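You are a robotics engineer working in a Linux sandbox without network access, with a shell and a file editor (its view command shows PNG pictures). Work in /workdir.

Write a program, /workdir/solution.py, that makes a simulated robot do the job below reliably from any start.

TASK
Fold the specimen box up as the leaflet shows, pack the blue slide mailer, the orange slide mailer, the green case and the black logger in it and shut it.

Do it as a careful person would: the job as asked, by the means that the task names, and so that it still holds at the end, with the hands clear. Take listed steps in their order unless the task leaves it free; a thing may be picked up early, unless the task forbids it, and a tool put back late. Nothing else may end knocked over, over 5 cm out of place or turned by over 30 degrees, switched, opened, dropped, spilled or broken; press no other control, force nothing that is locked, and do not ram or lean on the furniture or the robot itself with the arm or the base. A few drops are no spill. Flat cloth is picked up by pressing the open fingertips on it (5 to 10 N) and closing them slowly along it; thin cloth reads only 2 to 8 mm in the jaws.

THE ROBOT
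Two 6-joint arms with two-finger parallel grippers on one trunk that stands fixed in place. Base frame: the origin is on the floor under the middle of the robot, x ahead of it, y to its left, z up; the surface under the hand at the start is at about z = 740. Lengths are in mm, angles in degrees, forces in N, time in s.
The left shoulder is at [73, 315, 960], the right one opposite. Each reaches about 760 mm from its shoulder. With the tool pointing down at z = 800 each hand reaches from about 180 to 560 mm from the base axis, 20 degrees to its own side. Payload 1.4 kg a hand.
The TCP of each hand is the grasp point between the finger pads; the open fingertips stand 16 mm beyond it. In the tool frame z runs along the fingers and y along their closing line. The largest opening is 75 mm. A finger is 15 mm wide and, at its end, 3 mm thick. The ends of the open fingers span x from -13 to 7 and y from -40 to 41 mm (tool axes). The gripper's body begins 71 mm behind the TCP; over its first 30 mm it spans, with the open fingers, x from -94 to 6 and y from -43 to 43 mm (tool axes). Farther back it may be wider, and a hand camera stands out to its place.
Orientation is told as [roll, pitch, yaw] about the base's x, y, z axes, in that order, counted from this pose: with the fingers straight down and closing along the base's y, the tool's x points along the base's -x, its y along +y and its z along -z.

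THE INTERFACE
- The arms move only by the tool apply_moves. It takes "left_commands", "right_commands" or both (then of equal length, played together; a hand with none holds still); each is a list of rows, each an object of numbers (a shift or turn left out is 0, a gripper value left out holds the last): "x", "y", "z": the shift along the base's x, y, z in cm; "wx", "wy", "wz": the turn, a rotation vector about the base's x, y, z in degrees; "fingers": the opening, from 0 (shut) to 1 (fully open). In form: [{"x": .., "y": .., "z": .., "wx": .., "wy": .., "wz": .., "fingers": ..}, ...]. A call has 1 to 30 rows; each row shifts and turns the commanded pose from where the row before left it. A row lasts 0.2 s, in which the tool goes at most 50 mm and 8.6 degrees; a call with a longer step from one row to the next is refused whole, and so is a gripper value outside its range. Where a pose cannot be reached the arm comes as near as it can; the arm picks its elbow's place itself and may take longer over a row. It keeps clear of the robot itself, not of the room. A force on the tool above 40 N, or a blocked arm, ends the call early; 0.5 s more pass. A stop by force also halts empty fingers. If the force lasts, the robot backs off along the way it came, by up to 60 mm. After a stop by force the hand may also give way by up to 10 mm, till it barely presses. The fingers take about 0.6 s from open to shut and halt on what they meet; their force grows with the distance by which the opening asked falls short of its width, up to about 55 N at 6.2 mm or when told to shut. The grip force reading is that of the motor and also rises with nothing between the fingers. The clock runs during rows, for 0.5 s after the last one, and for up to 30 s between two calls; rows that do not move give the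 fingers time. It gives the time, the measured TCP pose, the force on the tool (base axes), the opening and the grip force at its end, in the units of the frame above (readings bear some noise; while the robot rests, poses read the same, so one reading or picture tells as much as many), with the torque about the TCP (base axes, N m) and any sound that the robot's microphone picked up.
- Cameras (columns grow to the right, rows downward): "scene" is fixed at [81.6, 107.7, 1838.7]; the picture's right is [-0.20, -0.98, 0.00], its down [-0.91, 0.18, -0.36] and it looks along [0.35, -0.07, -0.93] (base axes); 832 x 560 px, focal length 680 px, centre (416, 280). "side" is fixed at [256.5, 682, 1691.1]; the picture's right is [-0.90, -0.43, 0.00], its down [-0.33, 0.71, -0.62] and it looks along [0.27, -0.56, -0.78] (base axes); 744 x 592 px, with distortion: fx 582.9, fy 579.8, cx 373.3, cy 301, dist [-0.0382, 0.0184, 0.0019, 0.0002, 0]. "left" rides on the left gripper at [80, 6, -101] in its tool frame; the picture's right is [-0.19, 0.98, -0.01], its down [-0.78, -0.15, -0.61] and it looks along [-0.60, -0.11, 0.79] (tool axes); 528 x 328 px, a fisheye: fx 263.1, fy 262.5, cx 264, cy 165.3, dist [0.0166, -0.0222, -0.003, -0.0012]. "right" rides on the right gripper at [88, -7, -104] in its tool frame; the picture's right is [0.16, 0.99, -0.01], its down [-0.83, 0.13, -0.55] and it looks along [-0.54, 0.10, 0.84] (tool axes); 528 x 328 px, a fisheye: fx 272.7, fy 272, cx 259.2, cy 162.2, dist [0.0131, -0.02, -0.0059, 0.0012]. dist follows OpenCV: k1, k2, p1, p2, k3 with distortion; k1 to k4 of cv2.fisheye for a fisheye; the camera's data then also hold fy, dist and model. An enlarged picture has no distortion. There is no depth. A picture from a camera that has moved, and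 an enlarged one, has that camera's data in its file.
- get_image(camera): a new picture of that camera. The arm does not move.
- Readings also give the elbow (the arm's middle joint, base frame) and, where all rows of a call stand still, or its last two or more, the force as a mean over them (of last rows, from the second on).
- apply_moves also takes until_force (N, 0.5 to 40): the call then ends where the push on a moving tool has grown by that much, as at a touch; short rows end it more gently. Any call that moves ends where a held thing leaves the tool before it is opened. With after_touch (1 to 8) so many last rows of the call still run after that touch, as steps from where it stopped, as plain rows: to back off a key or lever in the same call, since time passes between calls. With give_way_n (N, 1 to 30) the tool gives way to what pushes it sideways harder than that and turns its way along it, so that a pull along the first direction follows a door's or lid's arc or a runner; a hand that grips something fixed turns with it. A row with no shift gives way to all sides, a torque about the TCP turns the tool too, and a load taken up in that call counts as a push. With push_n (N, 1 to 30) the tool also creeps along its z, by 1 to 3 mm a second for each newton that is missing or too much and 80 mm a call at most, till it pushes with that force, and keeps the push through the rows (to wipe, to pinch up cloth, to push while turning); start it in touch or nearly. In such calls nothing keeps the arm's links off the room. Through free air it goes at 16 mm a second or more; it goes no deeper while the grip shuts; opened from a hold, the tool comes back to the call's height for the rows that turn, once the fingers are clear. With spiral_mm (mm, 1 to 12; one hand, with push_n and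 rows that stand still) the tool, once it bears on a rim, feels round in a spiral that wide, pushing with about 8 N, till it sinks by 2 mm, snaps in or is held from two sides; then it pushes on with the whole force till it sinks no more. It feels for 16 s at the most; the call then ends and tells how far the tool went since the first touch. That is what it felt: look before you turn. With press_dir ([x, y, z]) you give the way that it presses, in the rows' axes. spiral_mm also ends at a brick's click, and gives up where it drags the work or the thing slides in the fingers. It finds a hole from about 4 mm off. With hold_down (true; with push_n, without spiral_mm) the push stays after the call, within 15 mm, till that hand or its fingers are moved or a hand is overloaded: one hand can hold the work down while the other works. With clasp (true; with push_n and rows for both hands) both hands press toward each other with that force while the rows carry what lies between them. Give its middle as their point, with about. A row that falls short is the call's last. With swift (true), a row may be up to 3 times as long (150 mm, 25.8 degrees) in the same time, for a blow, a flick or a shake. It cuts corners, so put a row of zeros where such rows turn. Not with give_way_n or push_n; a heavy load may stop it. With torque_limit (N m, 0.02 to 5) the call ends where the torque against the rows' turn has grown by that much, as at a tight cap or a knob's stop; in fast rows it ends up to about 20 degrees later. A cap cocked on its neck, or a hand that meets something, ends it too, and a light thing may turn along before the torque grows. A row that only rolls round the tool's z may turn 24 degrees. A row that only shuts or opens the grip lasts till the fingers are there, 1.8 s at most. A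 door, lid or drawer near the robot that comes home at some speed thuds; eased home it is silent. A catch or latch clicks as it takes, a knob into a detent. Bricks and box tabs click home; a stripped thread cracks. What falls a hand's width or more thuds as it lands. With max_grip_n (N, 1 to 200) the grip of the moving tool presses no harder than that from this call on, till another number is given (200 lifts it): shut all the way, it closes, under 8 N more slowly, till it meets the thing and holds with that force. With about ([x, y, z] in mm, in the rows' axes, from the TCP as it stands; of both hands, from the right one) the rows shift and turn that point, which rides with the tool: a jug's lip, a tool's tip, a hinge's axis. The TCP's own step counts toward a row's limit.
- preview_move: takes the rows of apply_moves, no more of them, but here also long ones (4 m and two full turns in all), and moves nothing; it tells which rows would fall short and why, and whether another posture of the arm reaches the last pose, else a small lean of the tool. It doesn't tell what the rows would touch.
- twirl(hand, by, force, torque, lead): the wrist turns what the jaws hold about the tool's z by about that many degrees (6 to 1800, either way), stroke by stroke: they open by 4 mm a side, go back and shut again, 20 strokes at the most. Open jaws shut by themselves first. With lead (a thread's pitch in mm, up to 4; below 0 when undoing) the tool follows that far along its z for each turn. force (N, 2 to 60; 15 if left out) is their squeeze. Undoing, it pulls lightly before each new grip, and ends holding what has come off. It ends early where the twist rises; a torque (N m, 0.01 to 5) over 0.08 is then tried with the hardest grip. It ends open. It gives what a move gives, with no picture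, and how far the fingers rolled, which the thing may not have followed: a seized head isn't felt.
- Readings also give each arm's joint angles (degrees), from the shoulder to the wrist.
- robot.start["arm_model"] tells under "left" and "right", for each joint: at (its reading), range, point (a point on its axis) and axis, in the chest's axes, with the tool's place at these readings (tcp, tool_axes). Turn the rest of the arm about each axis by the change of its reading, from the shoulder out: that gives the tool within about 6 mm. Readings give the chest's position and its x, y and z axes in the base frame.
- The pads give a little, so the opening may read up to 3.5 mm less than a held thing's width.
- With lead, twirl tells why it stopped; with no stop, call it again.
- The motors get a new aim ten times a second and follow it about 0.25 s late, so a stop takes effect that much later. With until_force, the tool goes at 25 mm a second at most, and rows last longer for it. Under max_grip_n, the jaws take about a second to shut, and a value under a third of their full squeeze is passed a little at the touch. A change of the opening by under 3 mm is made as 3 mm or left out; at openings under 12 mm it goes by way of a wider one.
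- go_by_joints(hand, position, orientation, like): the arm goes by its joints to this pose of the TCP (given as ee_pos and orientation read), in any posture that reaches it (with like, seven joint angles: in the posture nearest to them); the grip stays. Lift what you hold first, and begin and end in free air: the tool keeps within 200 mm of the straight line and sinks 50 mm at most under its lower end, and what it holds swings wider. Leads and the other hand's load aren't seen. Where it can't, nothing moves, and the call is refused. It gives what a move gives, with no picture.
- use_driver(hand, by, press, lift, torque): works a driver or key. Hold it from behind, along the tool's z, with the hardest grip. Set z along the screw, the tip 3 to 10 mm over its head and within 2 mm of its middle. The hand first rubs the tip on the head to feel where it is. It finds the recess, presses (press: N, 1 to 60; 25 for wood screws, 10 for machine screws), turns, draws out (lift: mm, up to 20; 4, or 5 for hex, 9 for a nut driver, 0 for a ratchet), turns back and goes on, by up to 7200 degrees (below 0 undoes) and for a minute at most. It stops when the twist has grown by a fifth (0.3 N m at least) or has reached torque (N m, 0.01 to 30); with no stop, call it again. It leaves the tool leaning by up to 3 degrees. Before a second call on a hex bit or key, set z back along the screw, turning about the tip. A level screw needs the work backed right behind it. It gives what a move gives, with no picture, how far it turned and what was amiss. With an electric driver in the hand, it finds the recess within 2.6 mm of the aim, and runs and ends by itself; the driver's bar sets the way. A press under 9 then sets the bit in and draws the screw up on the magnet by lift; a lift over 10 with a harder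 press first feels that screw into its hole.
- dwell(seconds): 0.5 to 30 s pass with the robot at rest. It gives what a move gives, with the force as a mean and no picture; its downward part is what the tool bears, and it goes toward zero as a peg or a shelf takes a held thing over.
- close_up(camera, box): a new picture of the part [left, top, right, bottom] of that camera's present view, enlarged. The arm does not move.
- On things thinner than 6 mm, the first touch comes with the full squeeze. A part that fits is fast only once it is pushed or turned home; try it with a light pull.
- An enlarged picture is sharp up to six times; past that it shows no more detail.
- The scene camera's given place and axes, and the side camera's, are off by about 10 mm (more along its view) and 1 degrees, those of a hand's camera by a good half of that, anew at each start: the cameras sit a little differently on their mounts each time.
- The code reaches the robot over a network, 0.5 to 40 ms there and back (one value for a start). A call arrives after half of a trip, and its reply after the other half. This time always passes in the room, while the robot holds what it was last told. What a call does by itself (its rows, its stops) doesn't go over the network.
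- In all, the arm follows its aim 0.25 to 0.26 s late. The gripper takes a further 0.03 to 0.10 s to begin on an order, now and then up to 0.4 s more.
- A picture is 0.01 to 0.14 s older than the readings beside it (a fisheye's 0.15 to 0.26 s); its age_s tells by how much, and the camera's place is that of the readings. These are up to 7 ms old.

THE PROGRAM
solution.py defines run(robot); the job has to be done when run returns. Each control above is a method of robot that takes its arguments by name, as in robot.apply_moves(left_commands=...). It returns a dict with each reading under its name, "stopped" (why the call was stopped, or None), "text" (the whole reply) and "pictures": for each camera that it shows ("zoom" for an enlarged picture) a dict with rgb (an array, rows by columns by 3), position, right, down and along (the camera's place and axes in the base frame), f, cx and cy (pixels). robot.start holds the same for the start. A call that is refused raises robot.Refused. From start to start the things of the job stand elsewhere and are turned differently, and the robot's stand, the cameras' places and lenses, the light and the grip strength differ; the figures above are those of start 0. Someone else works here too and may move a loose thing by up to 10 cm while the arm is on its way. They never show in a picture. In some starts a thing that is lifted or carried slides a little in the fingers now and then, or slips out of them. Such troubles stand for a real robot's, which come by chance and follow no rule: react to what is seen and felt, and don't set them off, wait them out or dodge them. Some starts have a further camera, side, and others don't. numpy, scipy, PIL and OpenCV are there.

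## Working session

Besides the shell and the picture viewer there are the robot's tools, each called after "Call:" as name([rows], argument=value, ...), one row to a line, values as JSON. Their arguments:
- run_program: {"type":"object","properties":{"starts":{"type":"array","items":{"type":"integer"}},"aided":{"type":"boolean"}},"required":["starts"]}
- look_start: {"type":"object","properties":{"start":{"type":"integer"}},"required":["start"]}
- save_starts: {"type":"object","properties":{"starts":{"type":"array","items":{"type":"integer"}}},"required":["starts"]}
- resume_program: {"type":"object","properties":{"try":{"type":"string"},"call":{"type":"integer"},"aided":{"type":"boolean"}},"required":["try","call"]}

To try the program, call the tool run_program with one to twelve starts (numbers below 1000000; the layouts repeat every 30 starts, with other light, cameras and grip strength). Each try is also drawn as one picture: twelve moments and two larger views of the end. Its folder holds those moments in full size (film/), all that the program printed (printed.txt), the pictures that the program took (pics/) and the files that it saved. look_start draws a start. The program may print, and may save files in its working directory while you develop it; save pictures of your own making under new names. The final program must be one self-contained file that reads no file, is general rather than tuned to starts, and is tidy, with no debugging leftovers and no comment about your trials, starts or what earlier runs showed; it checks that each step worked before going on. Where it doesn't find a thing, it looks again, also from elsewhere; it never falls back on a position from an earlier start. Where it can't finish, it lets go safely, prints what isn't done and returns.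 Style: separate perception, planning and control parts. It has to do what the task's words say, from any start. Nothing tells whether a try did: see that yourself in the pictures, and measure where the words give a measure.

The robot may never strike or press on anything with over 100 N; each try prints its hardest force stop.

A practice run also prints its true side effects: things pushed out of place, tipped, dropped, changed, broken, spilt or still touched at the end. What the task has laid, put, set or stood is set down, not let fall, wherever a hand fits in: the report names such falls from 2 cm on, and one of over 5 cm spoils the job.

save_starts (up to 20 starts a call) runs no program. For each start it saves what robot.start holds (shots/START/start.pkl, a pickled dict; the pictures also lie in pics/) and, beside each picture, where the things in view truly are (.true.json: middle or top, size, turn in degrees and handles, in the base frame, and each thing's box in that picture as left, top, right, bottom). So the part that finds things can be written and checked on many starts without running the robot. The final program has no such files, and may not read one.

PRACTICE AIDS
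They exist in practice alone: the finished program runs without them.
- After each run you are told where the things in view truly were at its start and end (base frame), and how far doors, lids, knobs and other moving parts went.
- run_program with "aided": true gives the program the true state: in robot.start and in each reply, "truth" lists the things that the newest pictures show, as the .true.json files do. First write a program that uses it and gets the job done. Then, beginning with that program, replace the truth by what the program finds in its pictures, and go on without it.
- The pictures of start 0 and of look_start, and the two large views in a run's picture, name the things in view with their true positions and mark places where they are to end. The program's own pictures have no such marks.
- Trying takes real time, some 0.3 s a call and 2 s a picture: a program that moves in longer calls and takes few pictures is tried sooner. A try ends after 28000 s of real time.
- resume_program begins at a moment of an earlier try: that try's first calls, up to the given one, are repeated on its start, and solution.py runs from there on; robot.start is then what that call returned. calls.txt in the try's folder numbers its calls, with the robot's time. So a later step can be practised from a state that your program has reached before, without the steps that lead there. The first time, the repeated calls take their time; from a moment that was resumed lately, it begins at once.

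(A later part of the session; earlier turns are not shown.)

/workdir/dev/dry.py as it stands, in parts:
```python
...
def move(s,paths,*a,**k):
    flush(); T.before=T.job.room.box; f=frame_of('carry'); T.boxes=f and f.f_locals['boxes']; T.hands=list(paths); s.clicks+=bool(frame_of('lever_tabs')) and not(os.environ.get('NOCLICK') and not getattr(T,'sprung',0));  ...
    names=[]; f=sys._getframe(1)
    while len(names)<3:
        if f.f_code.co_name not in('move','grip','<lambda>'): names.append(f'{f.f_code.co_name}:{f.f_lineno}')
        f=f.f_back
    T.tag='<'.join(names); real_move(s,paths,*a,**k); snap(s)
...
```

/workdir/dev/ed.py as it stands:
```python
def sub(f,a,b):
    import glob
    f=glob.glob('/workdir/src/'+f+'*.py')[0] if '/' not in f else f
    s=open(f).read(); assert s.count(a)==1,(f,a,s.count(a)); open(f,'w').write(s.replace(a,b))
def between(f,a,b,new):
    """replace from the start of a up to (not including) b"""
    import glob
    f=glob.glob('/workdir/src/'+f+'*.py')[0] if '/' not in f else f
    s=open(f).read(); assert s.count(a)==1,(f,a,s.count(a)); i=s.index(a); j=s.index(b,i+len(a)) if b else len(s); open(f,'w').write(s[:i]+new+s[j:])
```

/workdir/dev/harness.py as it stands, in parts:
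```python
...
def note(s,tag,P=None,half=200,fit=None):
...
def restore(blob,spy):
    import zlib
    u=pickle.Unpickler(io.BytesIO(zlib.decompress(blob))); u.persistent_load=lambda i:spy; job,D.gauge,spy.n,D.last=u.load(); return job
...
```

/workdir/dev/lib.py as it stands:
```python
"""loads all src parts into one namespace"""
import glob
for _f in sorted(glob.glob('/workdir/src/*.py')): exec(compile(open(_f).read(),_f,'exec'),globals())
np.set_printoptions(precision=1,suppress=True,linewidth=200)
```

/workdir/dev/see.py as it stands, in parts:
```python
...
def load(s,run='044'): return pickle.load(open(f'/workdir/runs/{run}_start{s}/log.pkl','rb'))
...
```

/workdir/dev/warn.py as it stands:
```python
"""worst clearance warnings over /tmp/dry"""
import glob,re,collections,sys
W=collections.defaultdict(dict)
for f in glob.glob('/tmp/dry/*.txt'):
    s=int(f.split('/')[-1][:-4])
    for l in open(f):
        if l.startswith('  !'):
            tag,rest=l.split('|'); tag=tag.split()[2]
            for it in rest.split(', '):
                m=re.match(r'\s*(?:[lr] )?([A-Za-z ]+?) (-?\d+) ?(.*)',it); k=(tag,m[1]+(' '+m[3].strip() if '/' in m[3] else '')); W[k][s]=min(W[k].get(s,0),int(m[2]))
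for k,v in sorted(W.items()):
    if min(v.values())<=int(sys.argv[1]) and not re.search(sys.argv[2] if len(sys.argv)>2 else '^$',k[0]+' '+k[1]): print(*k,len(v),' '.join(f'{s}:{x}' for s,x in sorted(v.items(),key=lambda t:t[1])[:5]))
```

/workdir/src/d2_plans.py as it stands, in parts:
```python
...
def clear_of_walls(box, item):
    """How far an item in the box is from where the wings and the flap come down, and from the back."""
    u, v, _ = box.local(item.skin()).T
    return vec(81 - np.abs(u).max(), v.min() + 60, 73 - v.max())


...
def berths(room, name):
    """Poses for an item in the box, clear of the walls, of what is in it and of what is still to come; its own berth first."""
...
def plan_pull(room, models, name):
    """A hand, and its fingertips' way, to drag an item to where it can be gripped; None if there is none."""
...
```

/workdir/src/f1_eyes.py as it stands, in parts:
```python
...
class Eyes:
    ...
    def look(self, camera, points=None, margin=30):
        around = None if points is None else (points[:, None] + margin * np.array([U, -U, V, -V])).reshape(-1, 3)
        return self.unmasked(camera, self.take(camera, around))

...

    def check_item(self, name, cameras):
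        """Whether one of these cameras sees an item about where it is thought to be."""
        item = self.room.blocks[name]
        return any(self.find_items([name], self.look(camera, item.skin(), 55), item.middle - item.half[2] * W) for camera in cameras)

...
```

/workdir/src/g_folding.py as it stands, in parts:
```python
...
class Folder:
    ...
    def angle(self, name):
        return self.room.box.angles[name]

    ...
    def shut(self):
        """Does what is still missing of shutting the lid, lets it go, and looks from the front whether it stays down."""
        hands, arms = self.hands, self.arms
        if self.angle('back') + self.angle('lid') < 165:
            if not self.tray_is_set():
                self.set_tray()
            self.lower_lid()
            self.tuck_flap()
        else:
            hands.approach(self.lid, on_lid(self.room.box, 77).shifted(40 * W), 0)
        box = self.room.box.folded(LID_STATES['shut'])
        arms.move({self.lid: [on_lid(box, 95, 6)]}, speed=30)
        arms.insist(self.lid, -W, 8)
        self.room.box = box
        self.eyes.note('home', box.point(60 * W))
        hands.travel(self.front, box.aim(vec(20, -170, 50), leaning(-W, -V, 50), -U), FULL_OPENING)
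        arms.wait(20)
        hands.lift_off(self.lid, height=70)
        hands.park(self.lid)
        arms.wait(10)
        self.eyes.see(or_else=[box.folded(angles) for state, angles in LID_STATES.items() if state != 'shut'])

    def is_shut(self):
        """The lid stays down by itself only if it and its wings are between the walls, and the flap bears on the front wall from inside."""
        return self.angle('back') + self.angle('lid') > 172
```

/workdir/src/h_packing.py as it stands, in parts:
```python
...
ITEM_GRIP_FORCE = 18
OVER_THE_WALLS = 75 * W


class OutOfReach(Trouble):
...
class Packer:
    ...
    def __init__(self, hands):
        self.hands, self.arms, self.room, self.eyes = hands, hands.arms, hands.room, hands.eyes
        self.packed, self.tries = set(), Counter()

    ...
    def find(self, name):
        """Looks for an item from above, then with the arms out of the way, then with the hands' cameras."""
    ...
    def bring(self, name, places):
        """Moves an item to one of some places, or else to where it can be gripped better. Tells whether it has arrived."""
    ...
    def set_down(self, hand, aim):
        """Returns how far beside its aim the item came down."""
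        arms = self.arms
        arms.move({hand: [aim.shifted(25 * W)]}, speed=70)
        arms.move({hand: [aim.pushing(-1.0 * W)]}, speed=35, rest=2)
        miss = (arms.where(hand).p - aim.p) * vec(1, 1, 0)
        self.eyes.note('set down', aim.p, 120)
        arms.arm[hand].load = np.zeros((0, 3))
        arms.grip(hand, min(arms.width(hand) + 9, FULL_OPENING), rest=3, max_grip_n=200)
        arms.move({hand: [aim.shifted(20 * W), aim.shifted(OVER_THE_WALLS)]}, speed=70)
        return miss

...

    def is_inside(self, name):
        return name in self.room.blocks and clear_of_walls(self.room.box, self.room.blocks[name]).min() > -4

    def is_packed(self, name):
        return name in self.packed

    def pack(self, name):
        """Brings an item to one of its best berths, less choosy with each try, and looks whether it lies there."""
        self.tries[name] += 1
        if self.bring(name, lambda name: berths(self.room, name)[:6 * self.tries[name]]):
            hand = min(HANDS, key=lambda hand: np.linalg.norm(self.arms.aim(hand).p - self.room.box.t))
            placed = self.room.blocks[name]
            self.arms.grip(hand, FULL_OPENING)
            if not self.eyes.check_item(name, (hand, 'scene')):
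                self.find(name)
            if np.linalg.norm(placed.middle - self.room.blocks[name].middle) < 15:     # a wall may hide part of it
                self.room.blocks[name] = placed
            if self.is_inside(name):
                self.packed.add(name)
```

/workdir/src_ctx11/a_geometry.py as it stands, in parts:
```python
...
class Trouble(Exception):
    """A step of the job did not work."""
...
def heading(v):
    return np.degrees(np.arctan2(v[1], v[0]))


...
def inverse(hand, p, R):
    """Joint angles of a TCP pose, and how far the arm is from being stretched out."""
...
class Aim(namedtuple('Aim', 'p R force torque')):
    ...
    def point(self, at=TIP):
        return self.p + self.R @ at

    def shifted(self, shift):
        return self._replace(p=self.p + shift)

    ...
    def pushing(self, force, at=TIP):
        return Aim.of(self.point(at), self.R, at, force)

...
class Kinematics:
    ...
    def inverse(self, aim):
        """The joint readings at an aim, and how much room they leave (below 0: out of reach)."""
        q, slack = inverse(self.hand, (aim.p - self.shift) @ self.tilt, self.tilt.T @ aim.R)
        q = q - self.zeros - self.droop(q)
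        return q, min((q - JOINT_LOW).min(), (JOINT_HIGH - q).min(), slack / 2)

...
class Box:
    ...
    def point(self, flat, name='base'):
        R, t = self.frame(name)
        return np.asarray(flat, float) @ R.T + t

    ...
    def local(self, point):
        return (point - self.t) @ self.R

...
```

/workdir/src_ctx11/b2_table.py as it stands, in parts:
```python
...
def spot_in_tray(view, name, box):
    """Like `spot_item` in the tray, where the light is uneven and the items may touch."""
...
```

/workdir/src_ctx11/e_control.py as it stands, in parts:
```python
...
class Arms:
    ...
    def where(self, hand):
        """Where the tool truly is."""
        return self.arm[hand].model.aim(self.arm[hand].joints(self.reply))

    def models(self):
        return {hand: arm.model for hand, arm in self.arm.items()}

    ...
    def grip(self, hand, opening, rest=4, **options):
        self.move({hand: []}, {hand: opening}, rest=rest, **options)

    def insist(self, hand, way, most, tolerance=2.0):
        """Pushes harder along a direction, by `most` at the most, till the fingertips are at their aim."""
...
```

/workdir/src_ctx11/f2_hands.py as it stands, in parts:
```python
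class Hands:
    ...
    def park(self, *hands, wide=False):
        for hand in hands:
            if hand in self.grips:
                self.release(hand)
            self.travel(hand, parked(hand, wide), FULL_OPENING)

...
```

View /workdir/pics/m.png

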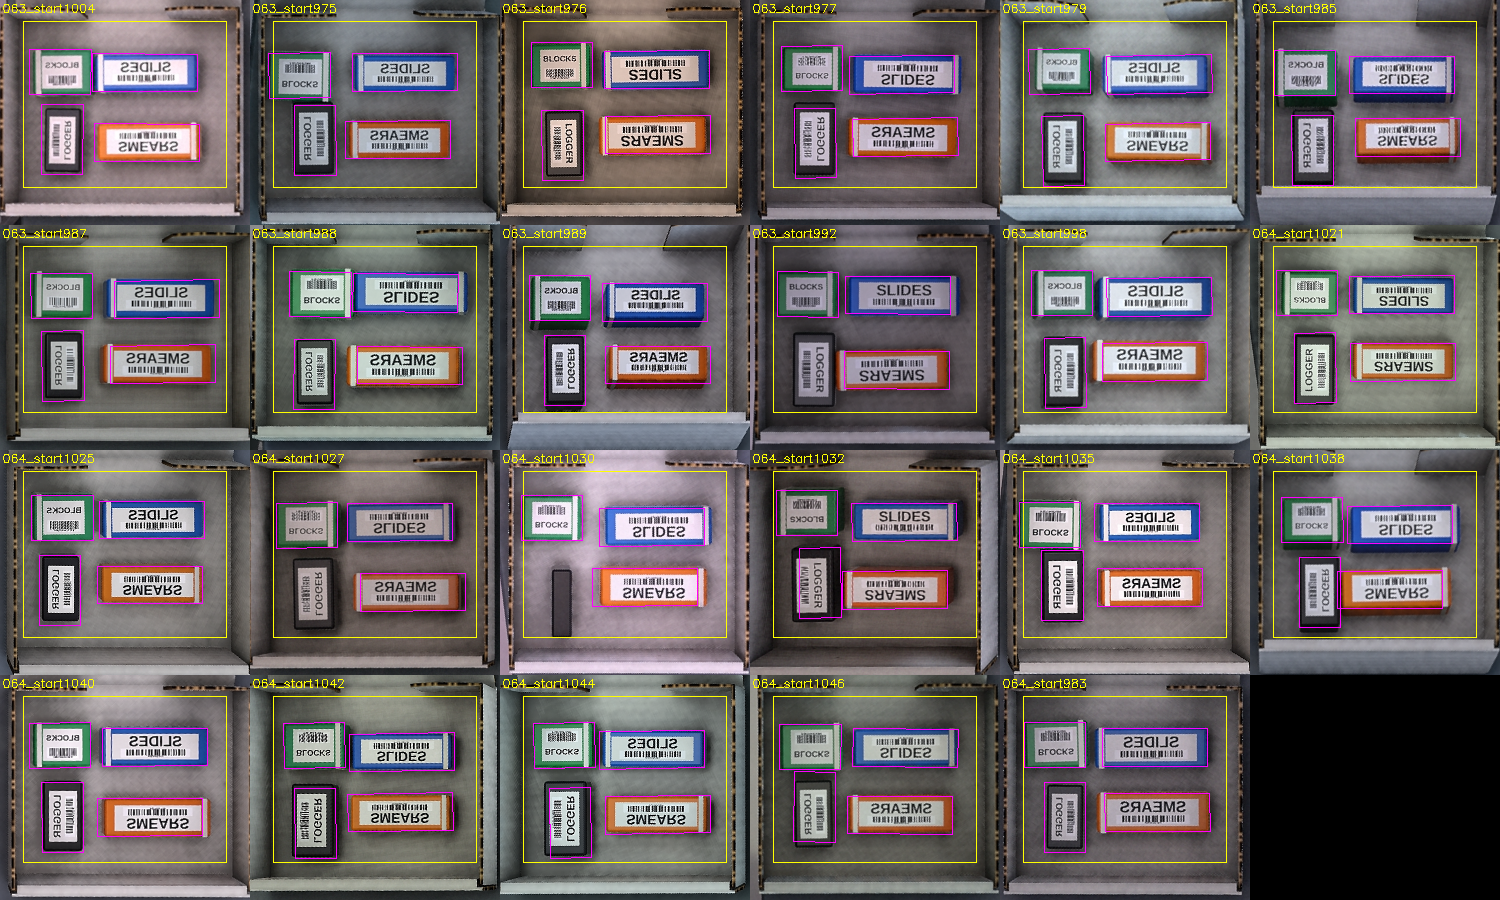

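```bash
cd /workdir; grep -H " home:" runs/06[0-4]_*/out.txt | sed 's/runs\/0//; s/\/out.txt.*home://' | awk '{print}' | sed 's/|[lr] e\[[^]]*\] F\[[^]]*\] g7[0-9]//' | cut -c1-100; grep -h -A3 " home:" runs/06[34]_*/out.txt | grep see: | sed 's/.*see://' | awk 'NR%2==0' | cut -c1-60 | tr '\n' ';'; grep -n "LID_STATES =" -A4 src/*.py; grep -n "def on_lid" -A6 src/*.py; grep -n "def parked" -A6 src/*.py; sed -n 1,62p src/f1_eyes.py
```

```text
63_start1004 lid=95 flap=85 |l e[1 -1 -2] F[0 0 -1] g24 |r e[-2 -1 0] F[0 1 5] g0
63_start975 lid=95 flap=85 |l e[2 0 -1] F[0 0 0] g24 |r e[-2 1 0] F[-2 -1 5] g0
63_start976 lid=95 flap=84 |l e[1 0 0] F[0 0 6] g0 |r e[0 0 -1] F[0 0 0] g24
63_start977 lid=95 flap=85 |l e[1 0 -1] F[0 -1 -1] g24 |r e[-4 -2 0] F[0 0 6] g0
63_start979 lid=95 flap=85 |l e[0 1 1] F[0 0 1] g24 |r e[-1 0 0] F[0 0 7] g0
63_start985 lid=95 flap=85 |l e[1 1 -1] F[0 0 -1] g24 |r e[-2 0 -2] F[0 0 6] g0
63_start987 lid=95 flap=85 |l e[1 0 -1] F[1 -1 0] g24 |r e[-1 -2 -1] F[0 0 6] g0
63_start988 off[-1 4] 0 lid=95 flap=85 |l e[0 2 -1] F[-1 0 -1] g24 |r e[-2 1 0] F[0 1 6] g0
63_start989 lid=95 flap=85 |l e[-1 0 1] F[0 0 0] g24 |r e[-3 -5 0] F[-1 0 6] g0
63_start992 off[0 -3] 0 lid=95 flap=85 |l e[-1 -2 0] F[1 -1 7] g0 |r e[-1 0 -1] F[0 0 0] g24
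63_start998 off[0 3] 0 back=88 lid=95 flap=85 |l e[-1 0 0] F[1 0 -2] g24 |r e[0 0 0] F[0 0 5] g0
64_start1021 lid=94 flap=84 |l e[-3 -1 1] F[-1 -1 6] g0 |r e[1 -2 -1] F[0 0 0] g24
64_start1021 |l e[0 0 1] F[0 0 6] g0 
64_start1021 |l e[2 0 1] F[0 -2 6] g0 
64_start1021 |l e[3 1 1] F[-2 0 7] g0 
64_start1025 off[0 4] -1 lid=95 flap=83 |l e[0 0 0] F[0 0 0] g24 |r e[-3 1 0] F[-1 0 6] g0
64_start1027 lid=95 flap=85 |l e[1 1 -1] F[-1 0 -1] g24 |r e[-4 1 0] F[-1 0 6] g0
64_start1030 lid=95 flap=85 |l e[1 1 1] F[0 0 0] g24 |r e[-1 0 -1] F[0 1 6] g0
64_start1032 lid=95 flap=85 |l e[1 1 1] F[1 0 7] g0 |r e[1 -1 -1] F[0 0 0] g24
64_start1035 off[7 10] 1 back=88 |l e[-1 -1 0] F[0 0 -1] g24 |r e[1 6 18] F[-1 -3 19] g0
64_start1035 off[12 14] 0 nw=97  |r e[0 3 16] F[-1 -3 20] g0
64_start1038 off[1 3] 0 back=88 lid=95 flap=85 |l e[0 0 0] F[1 0 0] g24 |r e[-2 -2 0] F[0 0 7] g0
64_start1040 lid=95 flap=85 |l e[-1 0 -1] F[0 -1 0] g24 |r e[-2 -1 -1] F[-1 0 6] g0
64_start1042 off[0 4] 0 lid=95 flap=85 |l e[0 1 -2] F[0 0 0] g24 |r e[-2 -1 -1] F[-1 0 6] g0
64_start1044 off[3 3] 0 lid=95 flap=84 |l e[2 -1 2] F[0 0 0] g24 |r e[0 1 1] F[0 1 6] g0
64_start1046 lid=95 flap=85 |l e[0 1 1] F[1 -1 0] g24 |r e[-3 1 -1] F[0 0 6] g0
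64_start983 off[2 4] 0 lid=95 flap=85 |l e[0 1 -1] F[0 -1 -1] g24 |r e[0 2 0] F[1 0 6] g0
 1074/0.68 v3 lid=88!95 flap=91!85; 875/0.67 v3 flap=91!85; 1011/0.64 v3; 964/0.63 v3 ERR [0 2] -1 tilt 0; 833/0.68 v3; 926/0.68 v3 lid=89!95 flap=90!85; 933/0.63 v3 lid=88!95 flap=95!85; 924/0.62 v3; 765/0.69 v3; 923/0.62 v3 lid=85!95 flap=102!85; 1011/0.66 v3 lid=82!94 flap=96!84; 1020/0.67 v3 lid=82!95 flap=96!84; 1079/0.65 v3 lid=81!95 flap=96!84; 1009/0.68 v3 lid=82!95 flap=96!84; 990/0.63 v3 ERR [1 -1] 1 tilt 0; 1032/0.60 v3; 930/0.65 v3; 930/0.65 v3; 843/0.59 v3 nw=89!96; 951/0.70 v3 nw=89!130; 820/0.66 v3; 882/0.62 v3; 850/0.65 v3; 1024/0.65 v3 flap=91!84 fw=95!89; 734/0.65 v3; 1015/0.66 v3;src/g_folding.py:9:LID_STATES = {state: dict(zip(('back', 'lid', 'flap'), angles)) for state, angles in {
src/g_folding.py-10-    'shut': (88, 94, 86), 'nearly shut': (87, 88, 91), 'ajar': (86, 81, 96),
src/g_folding.py-11-    'flap outside': (85, 72, 60), 'open': (82, 55, 55), 'fallen back': (50, 55, 55)}.items()}
src/g_folding.py-12-
src/g_folding.py-13-
src/d1_grips.py:70:def on_lid(box, angle, force=0.0):
src/d1_grips.py-71-    """Shut fingertips that press down on the lid, which has this angle."""
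src/d1_grips.py-72-    point = box.folded({'lid': angle}).point(vec(0, 237, -CARD), 'lid')
src/d1_grips.py-73-    return Aim.of(point, tool_axes(box.way(leaning(-W, V, 50)), box.way(V)), TIP + 6 * U, -force * W)
src/d1_grips.py-74-
src/d1_grips.py-75-
src/d1_grips.py-76-def touching(hand, point, force=(0, 0, 0)):
src/c_clearance.py:104:def parked(hand, wide=False):
src/c_clearance.py-105-    """A pose at the robot's side from which the arm does not hide the box, or with `wide`, the table."""
src/c_clearance.py-106-    x, y = (110, 540) if wide else (260, 420)
src/c_clearance.py-107-    point = vec(x, y * SIDE[hand], 935)
src/c_clearance.py-108-    return Aim.of(point, tool_axes(-W, vec(-1, 0 if wide else 0.6 * SIDE[hand], 0)))
src/c_clearance.py-109-
src/c_clearance.py-110-
LOCKED = {'near side': 89, 'far side': 89, 'near front ear': 90, 'far front ear': 90, 'front': 90, 'ridge': 88, 'inner': 91}


class Eyes:
    """Takes pictures and keeps what is known of the room up to date."""

    def __init__(self, arms, room):
        self.arms, self.room = arms, room
        self.told = {camera: View(arms.reply['pictures'][camera]) for camera in ('scene', *HANDS)}
        self.told_at = {hand: read_pose(arms.reply, hand) for hand in HANDS}
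        self.scene = self.told['scene']         # the scene camera, placed where it truly is
        self.bare = np.zeros((0, 3))            # places where the table was seen to be empty

    @property
    def locked(self):
        """The angles of the panels that can no longer turn: there are some once the tabs have clicked."""
        return LOCKED if self.arms.clicks else {}

    def whole_view(self, camera):
        """Where a camera now is and looks, without a new picture."""
        if camera == 'scene':
            return self.scene
        (p0, R0), (p, R), view = self.told_at[camera], read_pose(self.arms.reply, camera), self.told[camera]
        return self.corrected(camera, view.placed(R @ R0.T @ view.R, p + R @ R0.T @ (view.t - p0)))

    def corrected(self, camera, view):
        if camera == 'scene':
            return view.placed(self.scene.R @ self.told['scene'].R.T @ view.R, self.scene.t)
        return view.placed(*self.arms.arm[camera].model.camera(read_pose(self.arms.reply, camera), view))

    def take(self, camera, points=None):
        """A picture with its camera as told, enlarged to these points if they fill only part of it."""
        whole, frame = self.whole_view(camera), None
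        if points is not None:
            size = whole.free.shape[::-1]
            pixels = np.clip(whole.project(points), 0, size)
            if 30 < np.ptp(pixels, axis=0).min() and np.ptp(pixels, axis=0).max() < (size[0] if camera == 'scene' else 270):
                frame = [int(x) for x in (*pixels.min(0), *pixels.max(0))]
        reply = self.arms.call('close_up', camera=camera, box=frame) if frame else self.arms.call('get_image', camera=camera)
        return View(reply['pictures']['zoom' if frame else camera])

    def unmasked(self, camera, told):
        view = self.corrected(camera, told)
        for posture in self.arms.postures():
            view.hide(posture)
        return view

    def look(self, camera, points=None, margin=30):
        around = None if points is None else (points[:, None] + margin * np.array([U, -U, V, -V])).reshape(-1, 3)
        return self.unmasked(camera, self.take(camera, around))

    def table_colour(self, view, around):
        room, points = self.room, around * vec(1, 1, 0) + self.room.table * W + grid((150, 8), (250, 8), (0, 1))
        keep = view.sees(points) & (room.box.distances(points) > 12)
        return commonest_colour(view, points[keep & (room.inside_edge(points) > 0) if room.edge else keep])

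    def find_blank(self):
        """Looks for the flat blank, which shows how the scene camera truly stands to the table. Tells whether it is found."""
        view = self.look('scene')
        guesses = (search_pose(Box(rot(yaw * W), vec(450, 70, self.room.table + CARD)), [view], 270, 90, 12)[0] for yaw in (0, 180))
        box = max((search_pose(guess, [view], 20, 4, 4) for guess in guesses), key=lambda found: found[1])[0]
        view = self.look('scene', box.all_corners())
```

```bash
cd /workdir; cp -r src src_ctx12; cat dev/ed.py; grep -n "check_item\|find_items\|Eyes\.\|def look" dev/dry.py | cut -c1-200; grep -n "def __init__" -A6 src/g_folding.py; grep -n "def way_to" -A5 src/a_geometry.py
```

```text
def sub(f,a,b):
    import glob
    f=glob.glob('/workdir/src/'+f+'*.py')[0] if '/' not in f else f
    s=open(f).read(); assert s.count(a)==1,(f,a,s.count(a)); open(f,'w').write(s.replace(a,b))
def between(f,a,b,new):
    """replace from the start of a up to (not including) b"""
    import glob
    f=glob.glob('/workdir/src/'+f+'*.py')[0] if '/' not in f else f
    s=open(f).read(); assert s.count(a)==1,(f,a,s.count(a)); i=s.index(a); j=s.index(b,i+len(a)) if b else len(s); open(f,'w').write(s[:i]+new+s[j:])
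87:lib.spot_in_tray=lambda *a:(None,0); lib.find_item=lambda view,table,name,*a:T.job.room.blocks.get(name); Eyes.table_colour=lambda *a:1
89:Eyes.take=lambda s,c,p=None:s.told[c]; Eyes.unmasked=lambda s,c,v:v; harness.pack_view=lambda v:None; harness.dump=lambda j:b''
17:    def __init__(self, hands):
18-        self.hands, self.arms, self.room, self.eyes = hands, hands.arms, hands.room, hands.eyes
19-        self.tries = Counter()                  # how often each crease has been worked
20-        self.tabs_are_home = False
21-        self.home = working_pose(self.room)
22-        self.start = lifting_pose(self.room, self.home)
23-        self.lid, self.front = HANDS[::int(self.home.R[1, 1])]
99:    def way_to(self, other):
100-        """The shift and the least level turn that lay this block on another."""
101-        return other.middle - self.middle, wrap(2 * (heading(other.R[:, 0]) - heading(self.R[:, 0]))) / 2
102-
103-
104-def tool_axes(along, camera):
--
352:    def way_to(self, other):
353-        """The shift and the turn on the table that lead to another pose."""
354-        return (other.t - self.t) * vec(1, 1, 0), wrap(heading(other.R[:, 1]) - heading(self.R[:, 1]))
355-
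356-    def aim(self, point, along, camera, name='base', force=(0, 0, 0), at=TIP):
357-        """An aim told in the flat coordinates of a panel."""
```

```bash
cd /workdir; PYTHONPATH=dev python3 - <<'E'
from ed import *
sub('h_',"OVER_THE_WALLS = 75 * W\n","OVER_THE_WALLS = 75 * W\nSHORTFALL = 5 * U                               # a soft arm comes down this much nearer than it is sent\n")
sub('h_',"self.packed, self.tries = set(), Counter()","self.tries, self.arrivals = Counter(), Counter()")
sub('h_',"""        arms.move({hand: [aim.shifted(25 * W)]}, speed=70)
        arms.move({hand: [aim.pushing(-1.0 * W)]}, speed=35, rest=2)
""","""        arms.move({hand: [aim.shifted(SHORTFALL + 25 * W)]}, speed=70)
        arms.move({hand: [aim.shifted(SHORTFALL).pushing(-1.0 * W)]}, speed=35, rest=2)
""")
between('h_',"    def is_inside(self, name):",None,'''    def is_packed(self, name):
        """An item that lies too near a wall is set down anew, but the oftener it has been, the nearer it may be."""
        arrivals = self.arrivals[name]
        return arrivals > 0 and clear_of_walls(self.room.box, self.room.blocks[name]).min() > 2 - 4 * min(arrivals, 3)

    def pack(self, name):
        """Brings an item to one of its best berths, less choosy with each try, and looks where it has come to lie."""
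        self.tries[name] += 1
        if self.bring(name, lambda name: berths(self.room, name)[:6 * self.tries[name]]):
            hand = min(HANDS, key=lambda hand: np.linalg.norm(self.arms.aim(hand).p - self.room.box.t))
            placed = self.room.blocks[name]
            self.arms.grip(hand, FULL_OPENING)
            glimpsed = self.eyes.check_item(name, [hand])
            self.hands.park(hand)
            if not glimpsed:
                self.find(name)
            if np.linalg.norm(placed.middle - self.room.blocks[name].middle) < 15:     # a wall may hide part of it
                self.room.blocks[name] = placed
            self.eyes.measure_in_tray(name)
            self.arrivals[name] += 1
''')
sub('f1_','''    def check_item(self, name, cameras):''','''    def measure_in_tray(self, name):
        """Corrects an item's place in the tray, if the scene camera has a good view of it."""
        box, blocks = self.room.box, self.room.blocks
        seen, match = spot_in_tray(self.look('scene', box.t[None], 130), name, box)
        if match > 0.55:
            blocks[name] = blocks[name]._replace(middle=seen.middle)
        self.note(f'in tray {match:.2f} {(box.local(blocks[name].middle)[:2] - BERTHS[name][:2]).round()} {clear_of_walls(box, blocks[name]).round()}')

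    def check_item(self, name, cameras):''')
sub('g_',"        self.tabs_are_home = False\n        self.home =","        self.tabs_are_home = self.lid_was_home = False\n        self.home =")
sub('g_',"""        arms.insist(self.lid, -W, 8)
        self.room.box = box
        self.eyes.note('home', box.point(60 * W))
""","""        arms.insist(self.lid, -W, 8)
        self.eyes.note('home', box.point(60 * W))
        self.lid_was_home = (arms.where(self.lid).point() - arms.aim(self.lid).point())[2] < 7
        if not self.lid_was_home:
            raise Trouble('the lid does not go all the way down')
        self.room.box = box
""")
sub('g_',"        return self.angle('back') + self.angle('lid') > 172","        return self.lid_was_home and self.angle('back') + self.angle('lid') > 172")
E
grep -n "is_inside\|\.packed" -r src dev/*.py; cd dev; timeout 560 ./dryall 3 99 >/dev/null 2>&1; ./sum | grep -v 's;== DONE;$' | cut -c1-250; python3 warn.py -4 'crease.* flap$' | cut -c1-200 | head -20
```

```text
dev/dry.py:66:            if n not in job.packer.packed and not frame_of('pack'): low(f'box {n}',b.distances(B.skin()).min()-3)
# 0/300 20s;AttributeError: 'Packer' object has no attribute 'packed'. Did you mean: 'pack'?;
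# 1/301 11s;AttributeError: 'Packer' object has no attribute 'packed'. Did you mean: 'pack'?;
# 2/302 25s;AttributeError: 'Packer' object has no attribute 'packed'. Did you mean: 'pack'?;
# 3/303 17s;AttributeError: 'Packer' object has no attribute 'packed'. Did you mean: 'pack'?;
# 4/304 16s;AttributeError: 'Packer' object has no attribute 'packed'. Did you mean: 'pack'?;
# 5/305 18s;AttributeError: 'Packer' object has no attribute 'packed'. Did you mean: 'pack'?;
# 6/306 15s;AttributeError: 'Packer' object has no attribute 'packed'. Did you mean: 'pack'?;
# 7/307 14s;AttributeError: 'Packer' object has no attribute 'packed'. Did you mean: 'pack'?;
# 8/308 16s;AttributeError: 'Packer' object has no attribute 'packed'. Did you mean: 'pack'?;
# 9/309 15s;AttributeError: 'Packer' object has no attribute 'packed'. Did you mean: 'pack'?;
# 10/310 14s;AttributeError: 'Packer' object has no attribute 'packed'. Did you mean: 'pack'?;
# 11/311 18s;AttributeError: 'Packer' object has no attribute 'packed'. Did you mean: 'pack'?;
# 12/312 17s;AttributeError: 'Packer' object has no attribute 'packed'. Did you mean: 'pack'?;
# 13/313 14s;AttributeError: 'Packer' object has no attribute 'packed'. Did you mean: 'pack'?;
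# 14/314 16s;AttributeError: 'Packer' object has no attribute 'packed'. Did you mean: 'pack'?;
# 15/315 17s;AttributeError: 'Packer' object has no attribute 'packed'. Did you mean: 'pack'?;
# 16/316 17s;AttributeError: 'Packer' object has no attribute 'packed'. Did you mean: 'pack'?;
# 17/317 14s;AttributeError: 'Packer' object has no attribute 'packed'. Did you mean: 'pack'?;
# 18/318 17s;AttributeError: 'Packer' object has no attribute 'packed'. Did you mean: 'pack'?;
# 19/319 17s;AttributeError: 'Packer' object has no attribute 'packed'. Did you mean: 'pack'?;
# 20/320 18s;AttributeError: 'Packer' object has no attribute 'packed'. Did you mean: 'pack'?;
# 21/321 17s;AttributeError: 'Packer' object has no attribute 'packed'. Did you mean: 'pack'?;
# 22/322 14s;AttributeError: 'Packer' object has no attribute 'packed'. Did you mean: 'pack'?;
# 23/323 19s;AttributeError: 'Packer' object has no attribute 'packed'. Did you mean: 'pack'?;
# 24/324 14s;AttributeError: 'Packer' object has no attribute 'packed'. Did you mean: 'pack'?;
# 25/325 15s;AttributeError: 'Packer' object has no attribute 'packed'. Did you mean: 'pack'?;
# 26/326 16s;AttributeError: 'Packer' object has no attribute 'packed'. Did you mean: 'pack'?;
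# 27/327 17s;AttributeError: 'Packer' object has no attribute 'packed'. Did you mean: 'pack'?;
# 28/328 13s;AttributeError: 'Packer' object has no attribute 'packed'. Did you mean: 'pack'?;
# 29/329 18s;AttributeError: 'Packer' object has no attribute 'packed'. Did you mean: 'pack'?;
```

```bash
cd /workdir; awk '/pack the black/{f=1} f{print} /pack the blue/{exit}' runs/064_start1030/out.txt | cut -c1-200 | head -50; head -3 runs/064_start1030/out.txt | cut -c1-250
```

```text
== 10 pack the black logger: call 487 (1106s real)
[490|999s|p169] items: near black:[5 2] -1 size[56 20 17]
[494|1009s|p170] pulled: |l e[0 1 -2] F[-1 0 0] g0
[496|1009s|p172] see: 1449/0.62 v2
[497|1009s|p173] items: black:[2 6] -4 size[57 14 17]
[499|1013s|p174] items: near black:[15 0] -2 size[61 22 17]
[501|1014s|p175] items: near black:[6 -1] 0 size[57 17 17]
[505|1024s|p176] pulled: |l e[0 0 -2] F[-1 1 -1] g0
[507|1024s|p178] see: 1397/0.59 v2
[519|1049s|p184] pulled: |l e[0 0 0] F[0 1 -1] g0
[521|1049s|p186] see: 1449/0.62 v2
[522|1049s|p187] items: black:[1 6] -2 size[57 15 17]
[524|1054s|p188] items: near black:[12 0] 0 size[59 20 17]
[526|1055s|p189] items: near black:[11 -1] 0 size[58 17 17]
[530|1065s|p190] pulled: |l e[0 1 0] F[3 0 -1] g0
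[532|1065s|p192] see: 1398/0.59 v2
[533|1065s|p193] items: black:none
[535|1069s|p194] items: black:[0 5] 2 size[56 17 17]
[537|1074s|p195] items: near black:[4 7] 4 size[56 16 17]
[541|1080s|p196] gripped: |l e[0 -2 0] F[1 0 1] g16
[547|1093s|p197] set down: |l e[-6 2 -3] F[0 0 0] g16
[551|1098s|p198] items: near black:[-11 -7] 1 size[56 33 17]
[554|1098s|p201] see: 1610/0.64 v3
== 11 pack the blue slide mailer: call 554 (1205s real)
[84|148s|p30] see: 1010/0.84 v3
box [533 121 737] gauge [-17 2 1] -0.3 edge 308 home 395 lid right items [-2 1 0] [0 0 0] [2 1 0] [-2 2 0]
== 0 bring the blank into reach: call 85 (194s real)
```

```bash
cd /workdir; sed -i 's/n not in job.packer.packed/not job.packer.arrivals[n]/' dev/dry.py; ls runs/064_start1030/pics | head -3; ls runs/064_start1030/film | head -3; dev/m 064_start1030 4 380 1 168 169 171; cd dev; timeout 560 ./dryall 3 99 >/dev/null 2>&1; ./sum | grep -v 's;== DONE;$' | cut -c1-250 | head; python3 warn.py -4 'crease.* flap$' | cut -c1-200 | head -20
```

```text
000_left.json
000_left.png
000_right.json
00_0s.png
01_50s.png
02_133s.png
pinch:75<crease_wing:366<achieve:98 Cplate 2 23:-6 2:0
raise_blank:125<fold_sides:78<achieve:98 Cplate 1 20:-9
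transfer:81<bring:65<pack:142 flap 2 2:-7 0:-1
transfer:89<bring:65<pack:142 flap 2 2:-7 0:-2
```

View /workdir/pics/m.png

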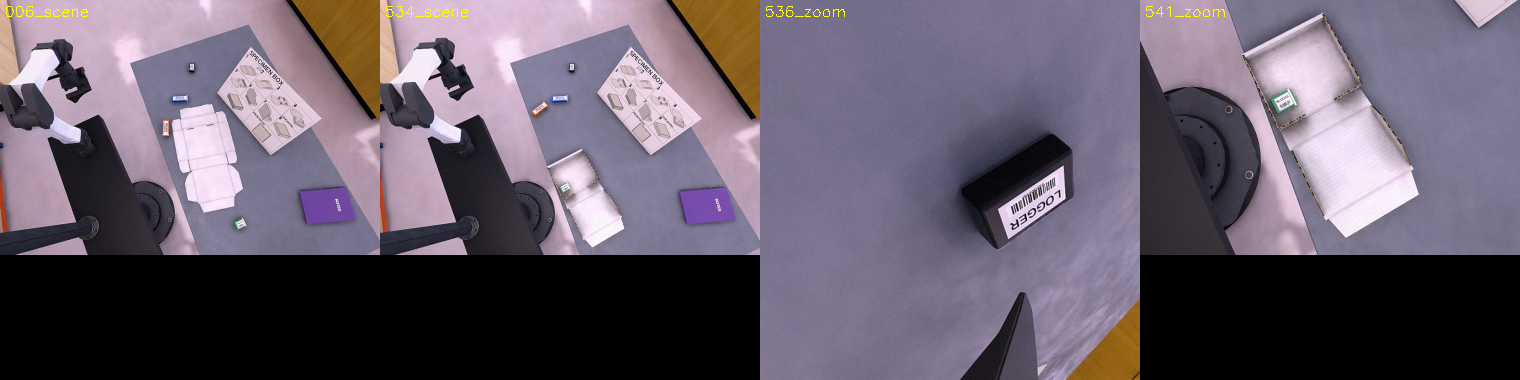

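```bash
cd /workdir; python3 - <<'E'
import cv2,numpy as np,glob
T=[]
for f in ['006_scene','534_scene','543_scene']:
    im=cv2.imread(f'runs/064_start1030/pics/{f}.png')
    if im is None: print(f,'none'); continue
    s=im.shape[1]/380; x,y=int(192*s),int(72*s)
    T.append(cv2.resize(im[y-40:y+40,x-40:x+40],None,fx=5,fy=5,interpolation=cv2.INTER_CUBIC))
cv2.imwrite('pics/m.png',np.hstack(T))
E
cd dev; python3 - <<'E'
from harness import *
for n in (490,497,522):
    S=pickle.load(open(f'/workdir/runs/064_start1030/item0{n}.pkl','rb')); print(S['truth'])
E
sed -n 486,494p /workdir/runs/064_start1030/calls.txt
```

```text
{'black logger': {'name': 'black logger', 'centre': [701.0, 517.0, 743.0], 'size': [54.0, 31.0, 16.0], 'yaw': -123.0, 'tilt': 0, 'foot_top_z': [734.0, 751.0]}}
{'black logger': {'name': 'black logger', 'centre': [694.0, 514.0, 750.0], 'size': [54.0, 31.0, 16.0], 'yaw': -98.0, 'tilt': 90, 'foot_top_z': [735.0, 766.0]}}
{'black logger': {'name': 'black logger', 'centre': [689.0, 513.0, 750.0], 'size': [54.0, 31.0, 16.0], 'yaw': -96.0, 'tilt': 90, 'foot_top_z': [735.0, 766.0]}}
486 993.8 s close_up
487 993.8 s close_up
488 994.2 s get_image
489 999.3 s apply_moves
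490 999.4 s close_up
491 1000.7 s apply_moves
492 1007.0 s apply_moves
493 1008.8 s apply_moves
494 1008.8 s close_up
```

View /workdir/pics/m.png

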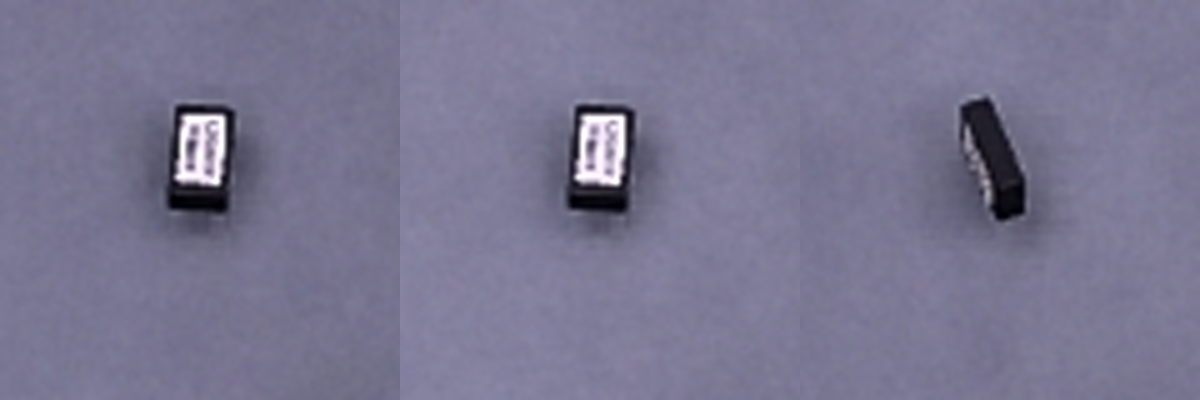

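```bash
cd /workdir; sed -n 76,88p src/d1_grips.py; grep -c "pulled" runs/0[456]*/out.txt | grep -v ":0" | tr '\n' ' '; echo; grep -H -B1 -A2 "pulled" runs/06[0-4]*/out.txt | grep -v "1030\|see:\|^--" | sed 's/runs\/0//; s/\/out.txt//' | cut -c1-150
```

```text
def touching(hand, point, force=(0, 0, 0)):
    """Shut fingertips on a point, the hand leaning toward its shoulder as far as the reach needs."""
    inward = (shoulder(hand) - point) * vec(1, 1, 0)
    lean = np.interp(np.linalg.norm(inward), (380, 610, 690), (8, 38, 56))
    roll = np.interp(lean, (34, 54), (0, 68))
    along = leaning(-W, unit(inward), lean)
    R = rot(SIDE[hand] * roll * along) @ tool_axes(along, inward)
    return Aim.of(point, R, TIP + 6 * U, force)


def springs_back_to(angle, held=0.0):
    """The angle that a crease keeps after it was held at another for so many seconds."""
    return np.interp(held, (0, 4, 12, 30), (0.54, 0.59, 0.61, 0.64)) * max(angle - 11, 0)
runs/052_start902/out.txt:2 runs/052_start910/out.txt:2 runs/052_start914/out.txt:1 runs/053_start930/out.txt:1 runs/053_start933/out.txt:2 runs/053_start934/out.txt:1 runs/053_start936/out.txt:1 runs/063_start1004/out.txt:1 runs/063_start988/out.txt:2 runs/063_start992/out.txt:2 runs/064_start1030/out.txt:4 runs/064_start1044/out.txt:1 
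63_start1004-[529|1142s|p179] items: hand near blue :[5 -4] -1 size[84 22 18]
63_start1004:[533|1151s|p180] pulled: |l e[2 -4 -2] F[0 -2 0] g0
63_start1004-[537|1151s|p184] items: blue :none
63_start988-[420|895s|p143] items: near green:[8 -2] 1 size[49 33 18]
63_start988:[424|902s|p144] pulled: back=36 flap=-8 fw=92 nw=92 |r e[0 4 -1] F[0 1 0] g0
63_start988-[427|902s|p147] items: green:none
63_start988-[475|983s|p168] items: blue :none
63_start988:[482|1002s|p170] pulled: |l e[0 6 1] F[0 0 0] g0
63_start988-[485|1002s|p173] items: blue :none
63_start992-[447|992s|p151] items: near green:[7 4] 0 size[49 27 18]
63_start992:[451|1002s|p152] pulled: |r e[0 1 -1] F[0 0 0] g0
63_start992-[454|1002s|p155] items: green:none
63_start992-[480|1049s|p167] items: black:none
63_start992:[487|1072s|p169] pulled: fw=92 |l e[-1 0 -2] F[0 0 0] g0
63_start992-[490|1072s|p172] items: black:none
64_start1044-== 11 pack the blue slide mailer: call 484 (1132s real)
64_start1044:[491|1033s|p169] pulled: |l e[-1 2 0] F[-1 0 -1] g0
64_start1044-[494|1033s|p172] items: blue :none
```

```bash
cd /workdir/dev; cat dryall; grep -c "pulled" /tmp/dry*/out.txt 2>/dev/null | grep -v ":0" | tr '\n' ' '; sed -n 1,30p dry.py | cut -c1-220
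```

```text
#!/bin/bash
# dryall SEED UNTIL starts...
cd /workdir/dev; s=$1; u=$2; shift 2; mkdir -p /tmp/dry; rm -f /tmp/dry/*.txt
printf "%s\n" ${@:-$(seq 0 29)} | OMP_NUM_THREADS=1 OPENBLAS_NUM_THREADS=1 xargs -P2 -I{} sh -c "python3 dry.py {} \$(( $s>0 ? $s*100+{} : 0 )) $u > /tmp/dry/{}.txt 2>&1"
/tmp/dry13135/out.txt:2 /tmp/dry13137/out.txt:1 /tmp/dry13139/out.txt:1 /tmp/dry13141/out.txt:1 /tmp/dry13152/out.txt:1 /tmp/dry13160/out.txt:1 /tmp/dry13180/out.txt:1 /tmp/dry13188/out.txt:2 /tmp/dry17135/out.txt:2 /tmp/dry17137/out.txt:1 /tmp/dry17142/out.txt:1 /tmp/dry17144/out.txt:1 /tmp/dry17157/out.txt:1 /tmp/dry17168/out.txt:1 /tmp/dry17194/out.txt:1 /tmp/dry17205/out.txt:2 /tmp/dry18340/out.txt:1 /tmp/dry18346/out.txt:2 /tmp/dry18348/out.txt:1 /tmp/dry18350/out.txt:1 /tmp/dry18357/out.txt:1 /tmp/dry18368/out.txt:1 /tmp/dry18379/out.txt:1 /tmp/dry18381/out.txt:1 /tmp/dry18408/out.txt:1 /tmp/dry18419/out.txt:2 /tmp/dry20404/out.txt:1 /tmp/dry20409/out.txt:2 /tmp/dry20411/out.txt:1 /tmp/dry20413/out.txt:1 /tmp/dry20415/out.txt:1 /tmp/dry20431/out.txt:1 /tmp/dry20442/out.txt:1 /tmp/dry20472/out.txt:1 /tmp/dry20487/out.txt:2 /tmp/dry5725/out.txt:1 /tmp/dry6303/out.txt:2 /tmp/dry6571/out.txt:2 /tmp/dry6573/out.txt:1 /tmp/dry6575/out.txt:1 /tmp/dry6577/out.txt:1 /tmp/dry6587/out.txt:1 /tmp/dry6595/out.txt:1 /tmp/dry6615/out.txt:1 /tmp/dry6623/out.txt:1 /tmp/dry6877/out.txt:2 /tmp/dry6882/out.txt:1 /tmp/dry8208/out.txt:1 /tmp/dry8211/out.txt:2 /tmp/dry8213/out.txt:1 /tmp/dry8215/out.txt:1 /tmp/dry8217/out.txt:1 /tmp/dry8227/out.txt:1 /tmp/dry8235/out.txt:1 /tmp/dry8255/out.txt:1 /tmp/dry8263/out.txt:2 /tmp/dry8498/out.txt:1 /tmp/dry8532/out.txt:1 /tmp/dry8534/out.txt:2 /tmp/dry8536/out.txt:1 /tmp/dry8538/out.txt:1 /tmp/dry8540/out.txt:1 /tmp/dry8550/out.txt:1 /tmp/dry8558/out.txt:1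 /tmp/dry8578/out.txt:1 /tmp/dry8586/out.txt:2 /tmp/dry8883/out.txt:3 """offline run of the whole job with faked perception: code errors, reach, clearances.  python3 dry.py START [seed] [until]"""
import harness, lib, inspect, time
from harness import *
S=pickle.load(open('/workdir/pics/survey.pkl','rb')); O=pickle.load(open('/workdir/pics/starts.pkl','rb'))
def boxblend(a,b,k):
    if a is b: return a
    w=turn_of(b.R@a.R.T); R=rot(w)
    if np.linalg.norm(w)<3: t=a.t+k*(b.t-a.t)
    else:
        ax=unit(w); d=b.t-R@a.t; dp=d-ax*(ax@d); c=np.linalg.lstsq(np.eye(3)-R,dp,rcond=1e-6)[0]; t=c+rot(k*w)@(a.t-c)+k*ax*(ax@d)
    return Box(rot(k*w)@a.R,t,{n:a.angles[n]+k*(b.angles[n]-a.angles[n]) for n in PANELS})
CN=['upper','elbow','fore','cuff','j5','j5b','cyl','body','body','stalk','cam']+['fing','fing','crank']*2
def pair(P):
    k=np.linspace(0,1,9)[:,None]; A,B=[p.ends[:,None,0]+(p.ends[:,None,1]-p.ends[:,None,0])*k for p in (P['left'],P['right'])]
    d=np.linalg.norm(A[:,None,:,None]-B[None,:,None,:],axis=-1).min((2,3))-CAPSULE_RADIUS[:,None]-CAPSULE_RADIUS
    i,j=np.unravel_index(d.argmin(),d.shape); return CN[i]+'/'+CN[j]

class Fake:
    class Refused(Exception): pass
    def __init__(s,n): s.start=pickle.load(open(f'/workdir/shots/{n}/start.pkl','rb')); s.clock=0
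    def __getattr__(s,name):
        def f(**k):
            s.clock+=k.get('seconds',0)+.2*len(k.get('left_commands') or k.get('right_commands') or [])+.5*(name=='apply_moves'); P=s.start['pictures']
            pics={'get_image':P,'close_up':{'zoom':P.get(k.get('camera'))}}.get(name,{})
            return {**s.start,'clock':s.clock,'stopped':None,'text':'','pictures':pics}
        return f
class T: cq={}; trace=[]; frames=[]; boxes=None; check=True
def frame_of(*names):
    f=sys._getframe()
    while f and f.f_code.co_name not in names: f=f.f_back
```

```bash
cd /workdir; grep -B3 -A4 "pulled" runs/052_start910/out.txt | cut -c1-150; dev/m 064_start1030 4 380 170 173 176 179 184 187 190 193; cd dev; python3 - <<'E'
from harness import *
import zlib
H=pickle.load(open('/workdir/runs/064_start1030/hist.pkl','rb'))
class S: pass
job=restore([h for h in H if h['k']==10][0]['blob'],S())
p=plan_pull(job.room,job.arms.models(),'black logger'); it=job.room.blocks['black logger']
print(it.middle.round(),heading(it.R[:,0]),p.place.middle.round(),heading(p.place.middle-it.middle),{k:b.middle.round() for k,b in job.room.blocks.items()}, job.arms.models()['left'].inverse(p.pick))
E
```

```text
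[463|1110s|p160] set down: |r e[0 -1 -4] F[-1 0 0] g35
[470|1116s|p164] see: 1356/0.59 v3
== 10 pack the black logger: call 470 (1940s real)
[479|1141s|p167] pulled: |l e[-3 2 -1] F[1 0 -1] g0
[481|1141s|p169] see: 1529/0.50 v2 flap=0!-10
[488|1157s|p172] pulled: |l e[-1 -1 0] F[-2 -1 0] g0
[490|1157s|p174] see: 1528/0.49 v2 flap=0!-10
[501|1182s|p180] gripped: |l e[0 -1 0] F[-1 -1 0] g16
[507|1195s|p181] set down: |l e[-6 1 -3] F[0 0 0] g16
[514|1201s|p185] see: 1817/0.52 v3
[685. 520. 744.] 56.0 [486. 498. 744.] -173.6149777808973 {'leaflet': array([918., 137., 829.]), 'blue slide mailer': array([534., 381., 744.]), 'black logger': array([685., 520., 744.]), 'orange slide mailer': array([416., 377., 744.]), 'green case': array([353., -37., 747.])} (array([-15. ,  69. ,  61.7,  -3.7,  92.8, -48.7]), np.float64(22.518509110993733))
```

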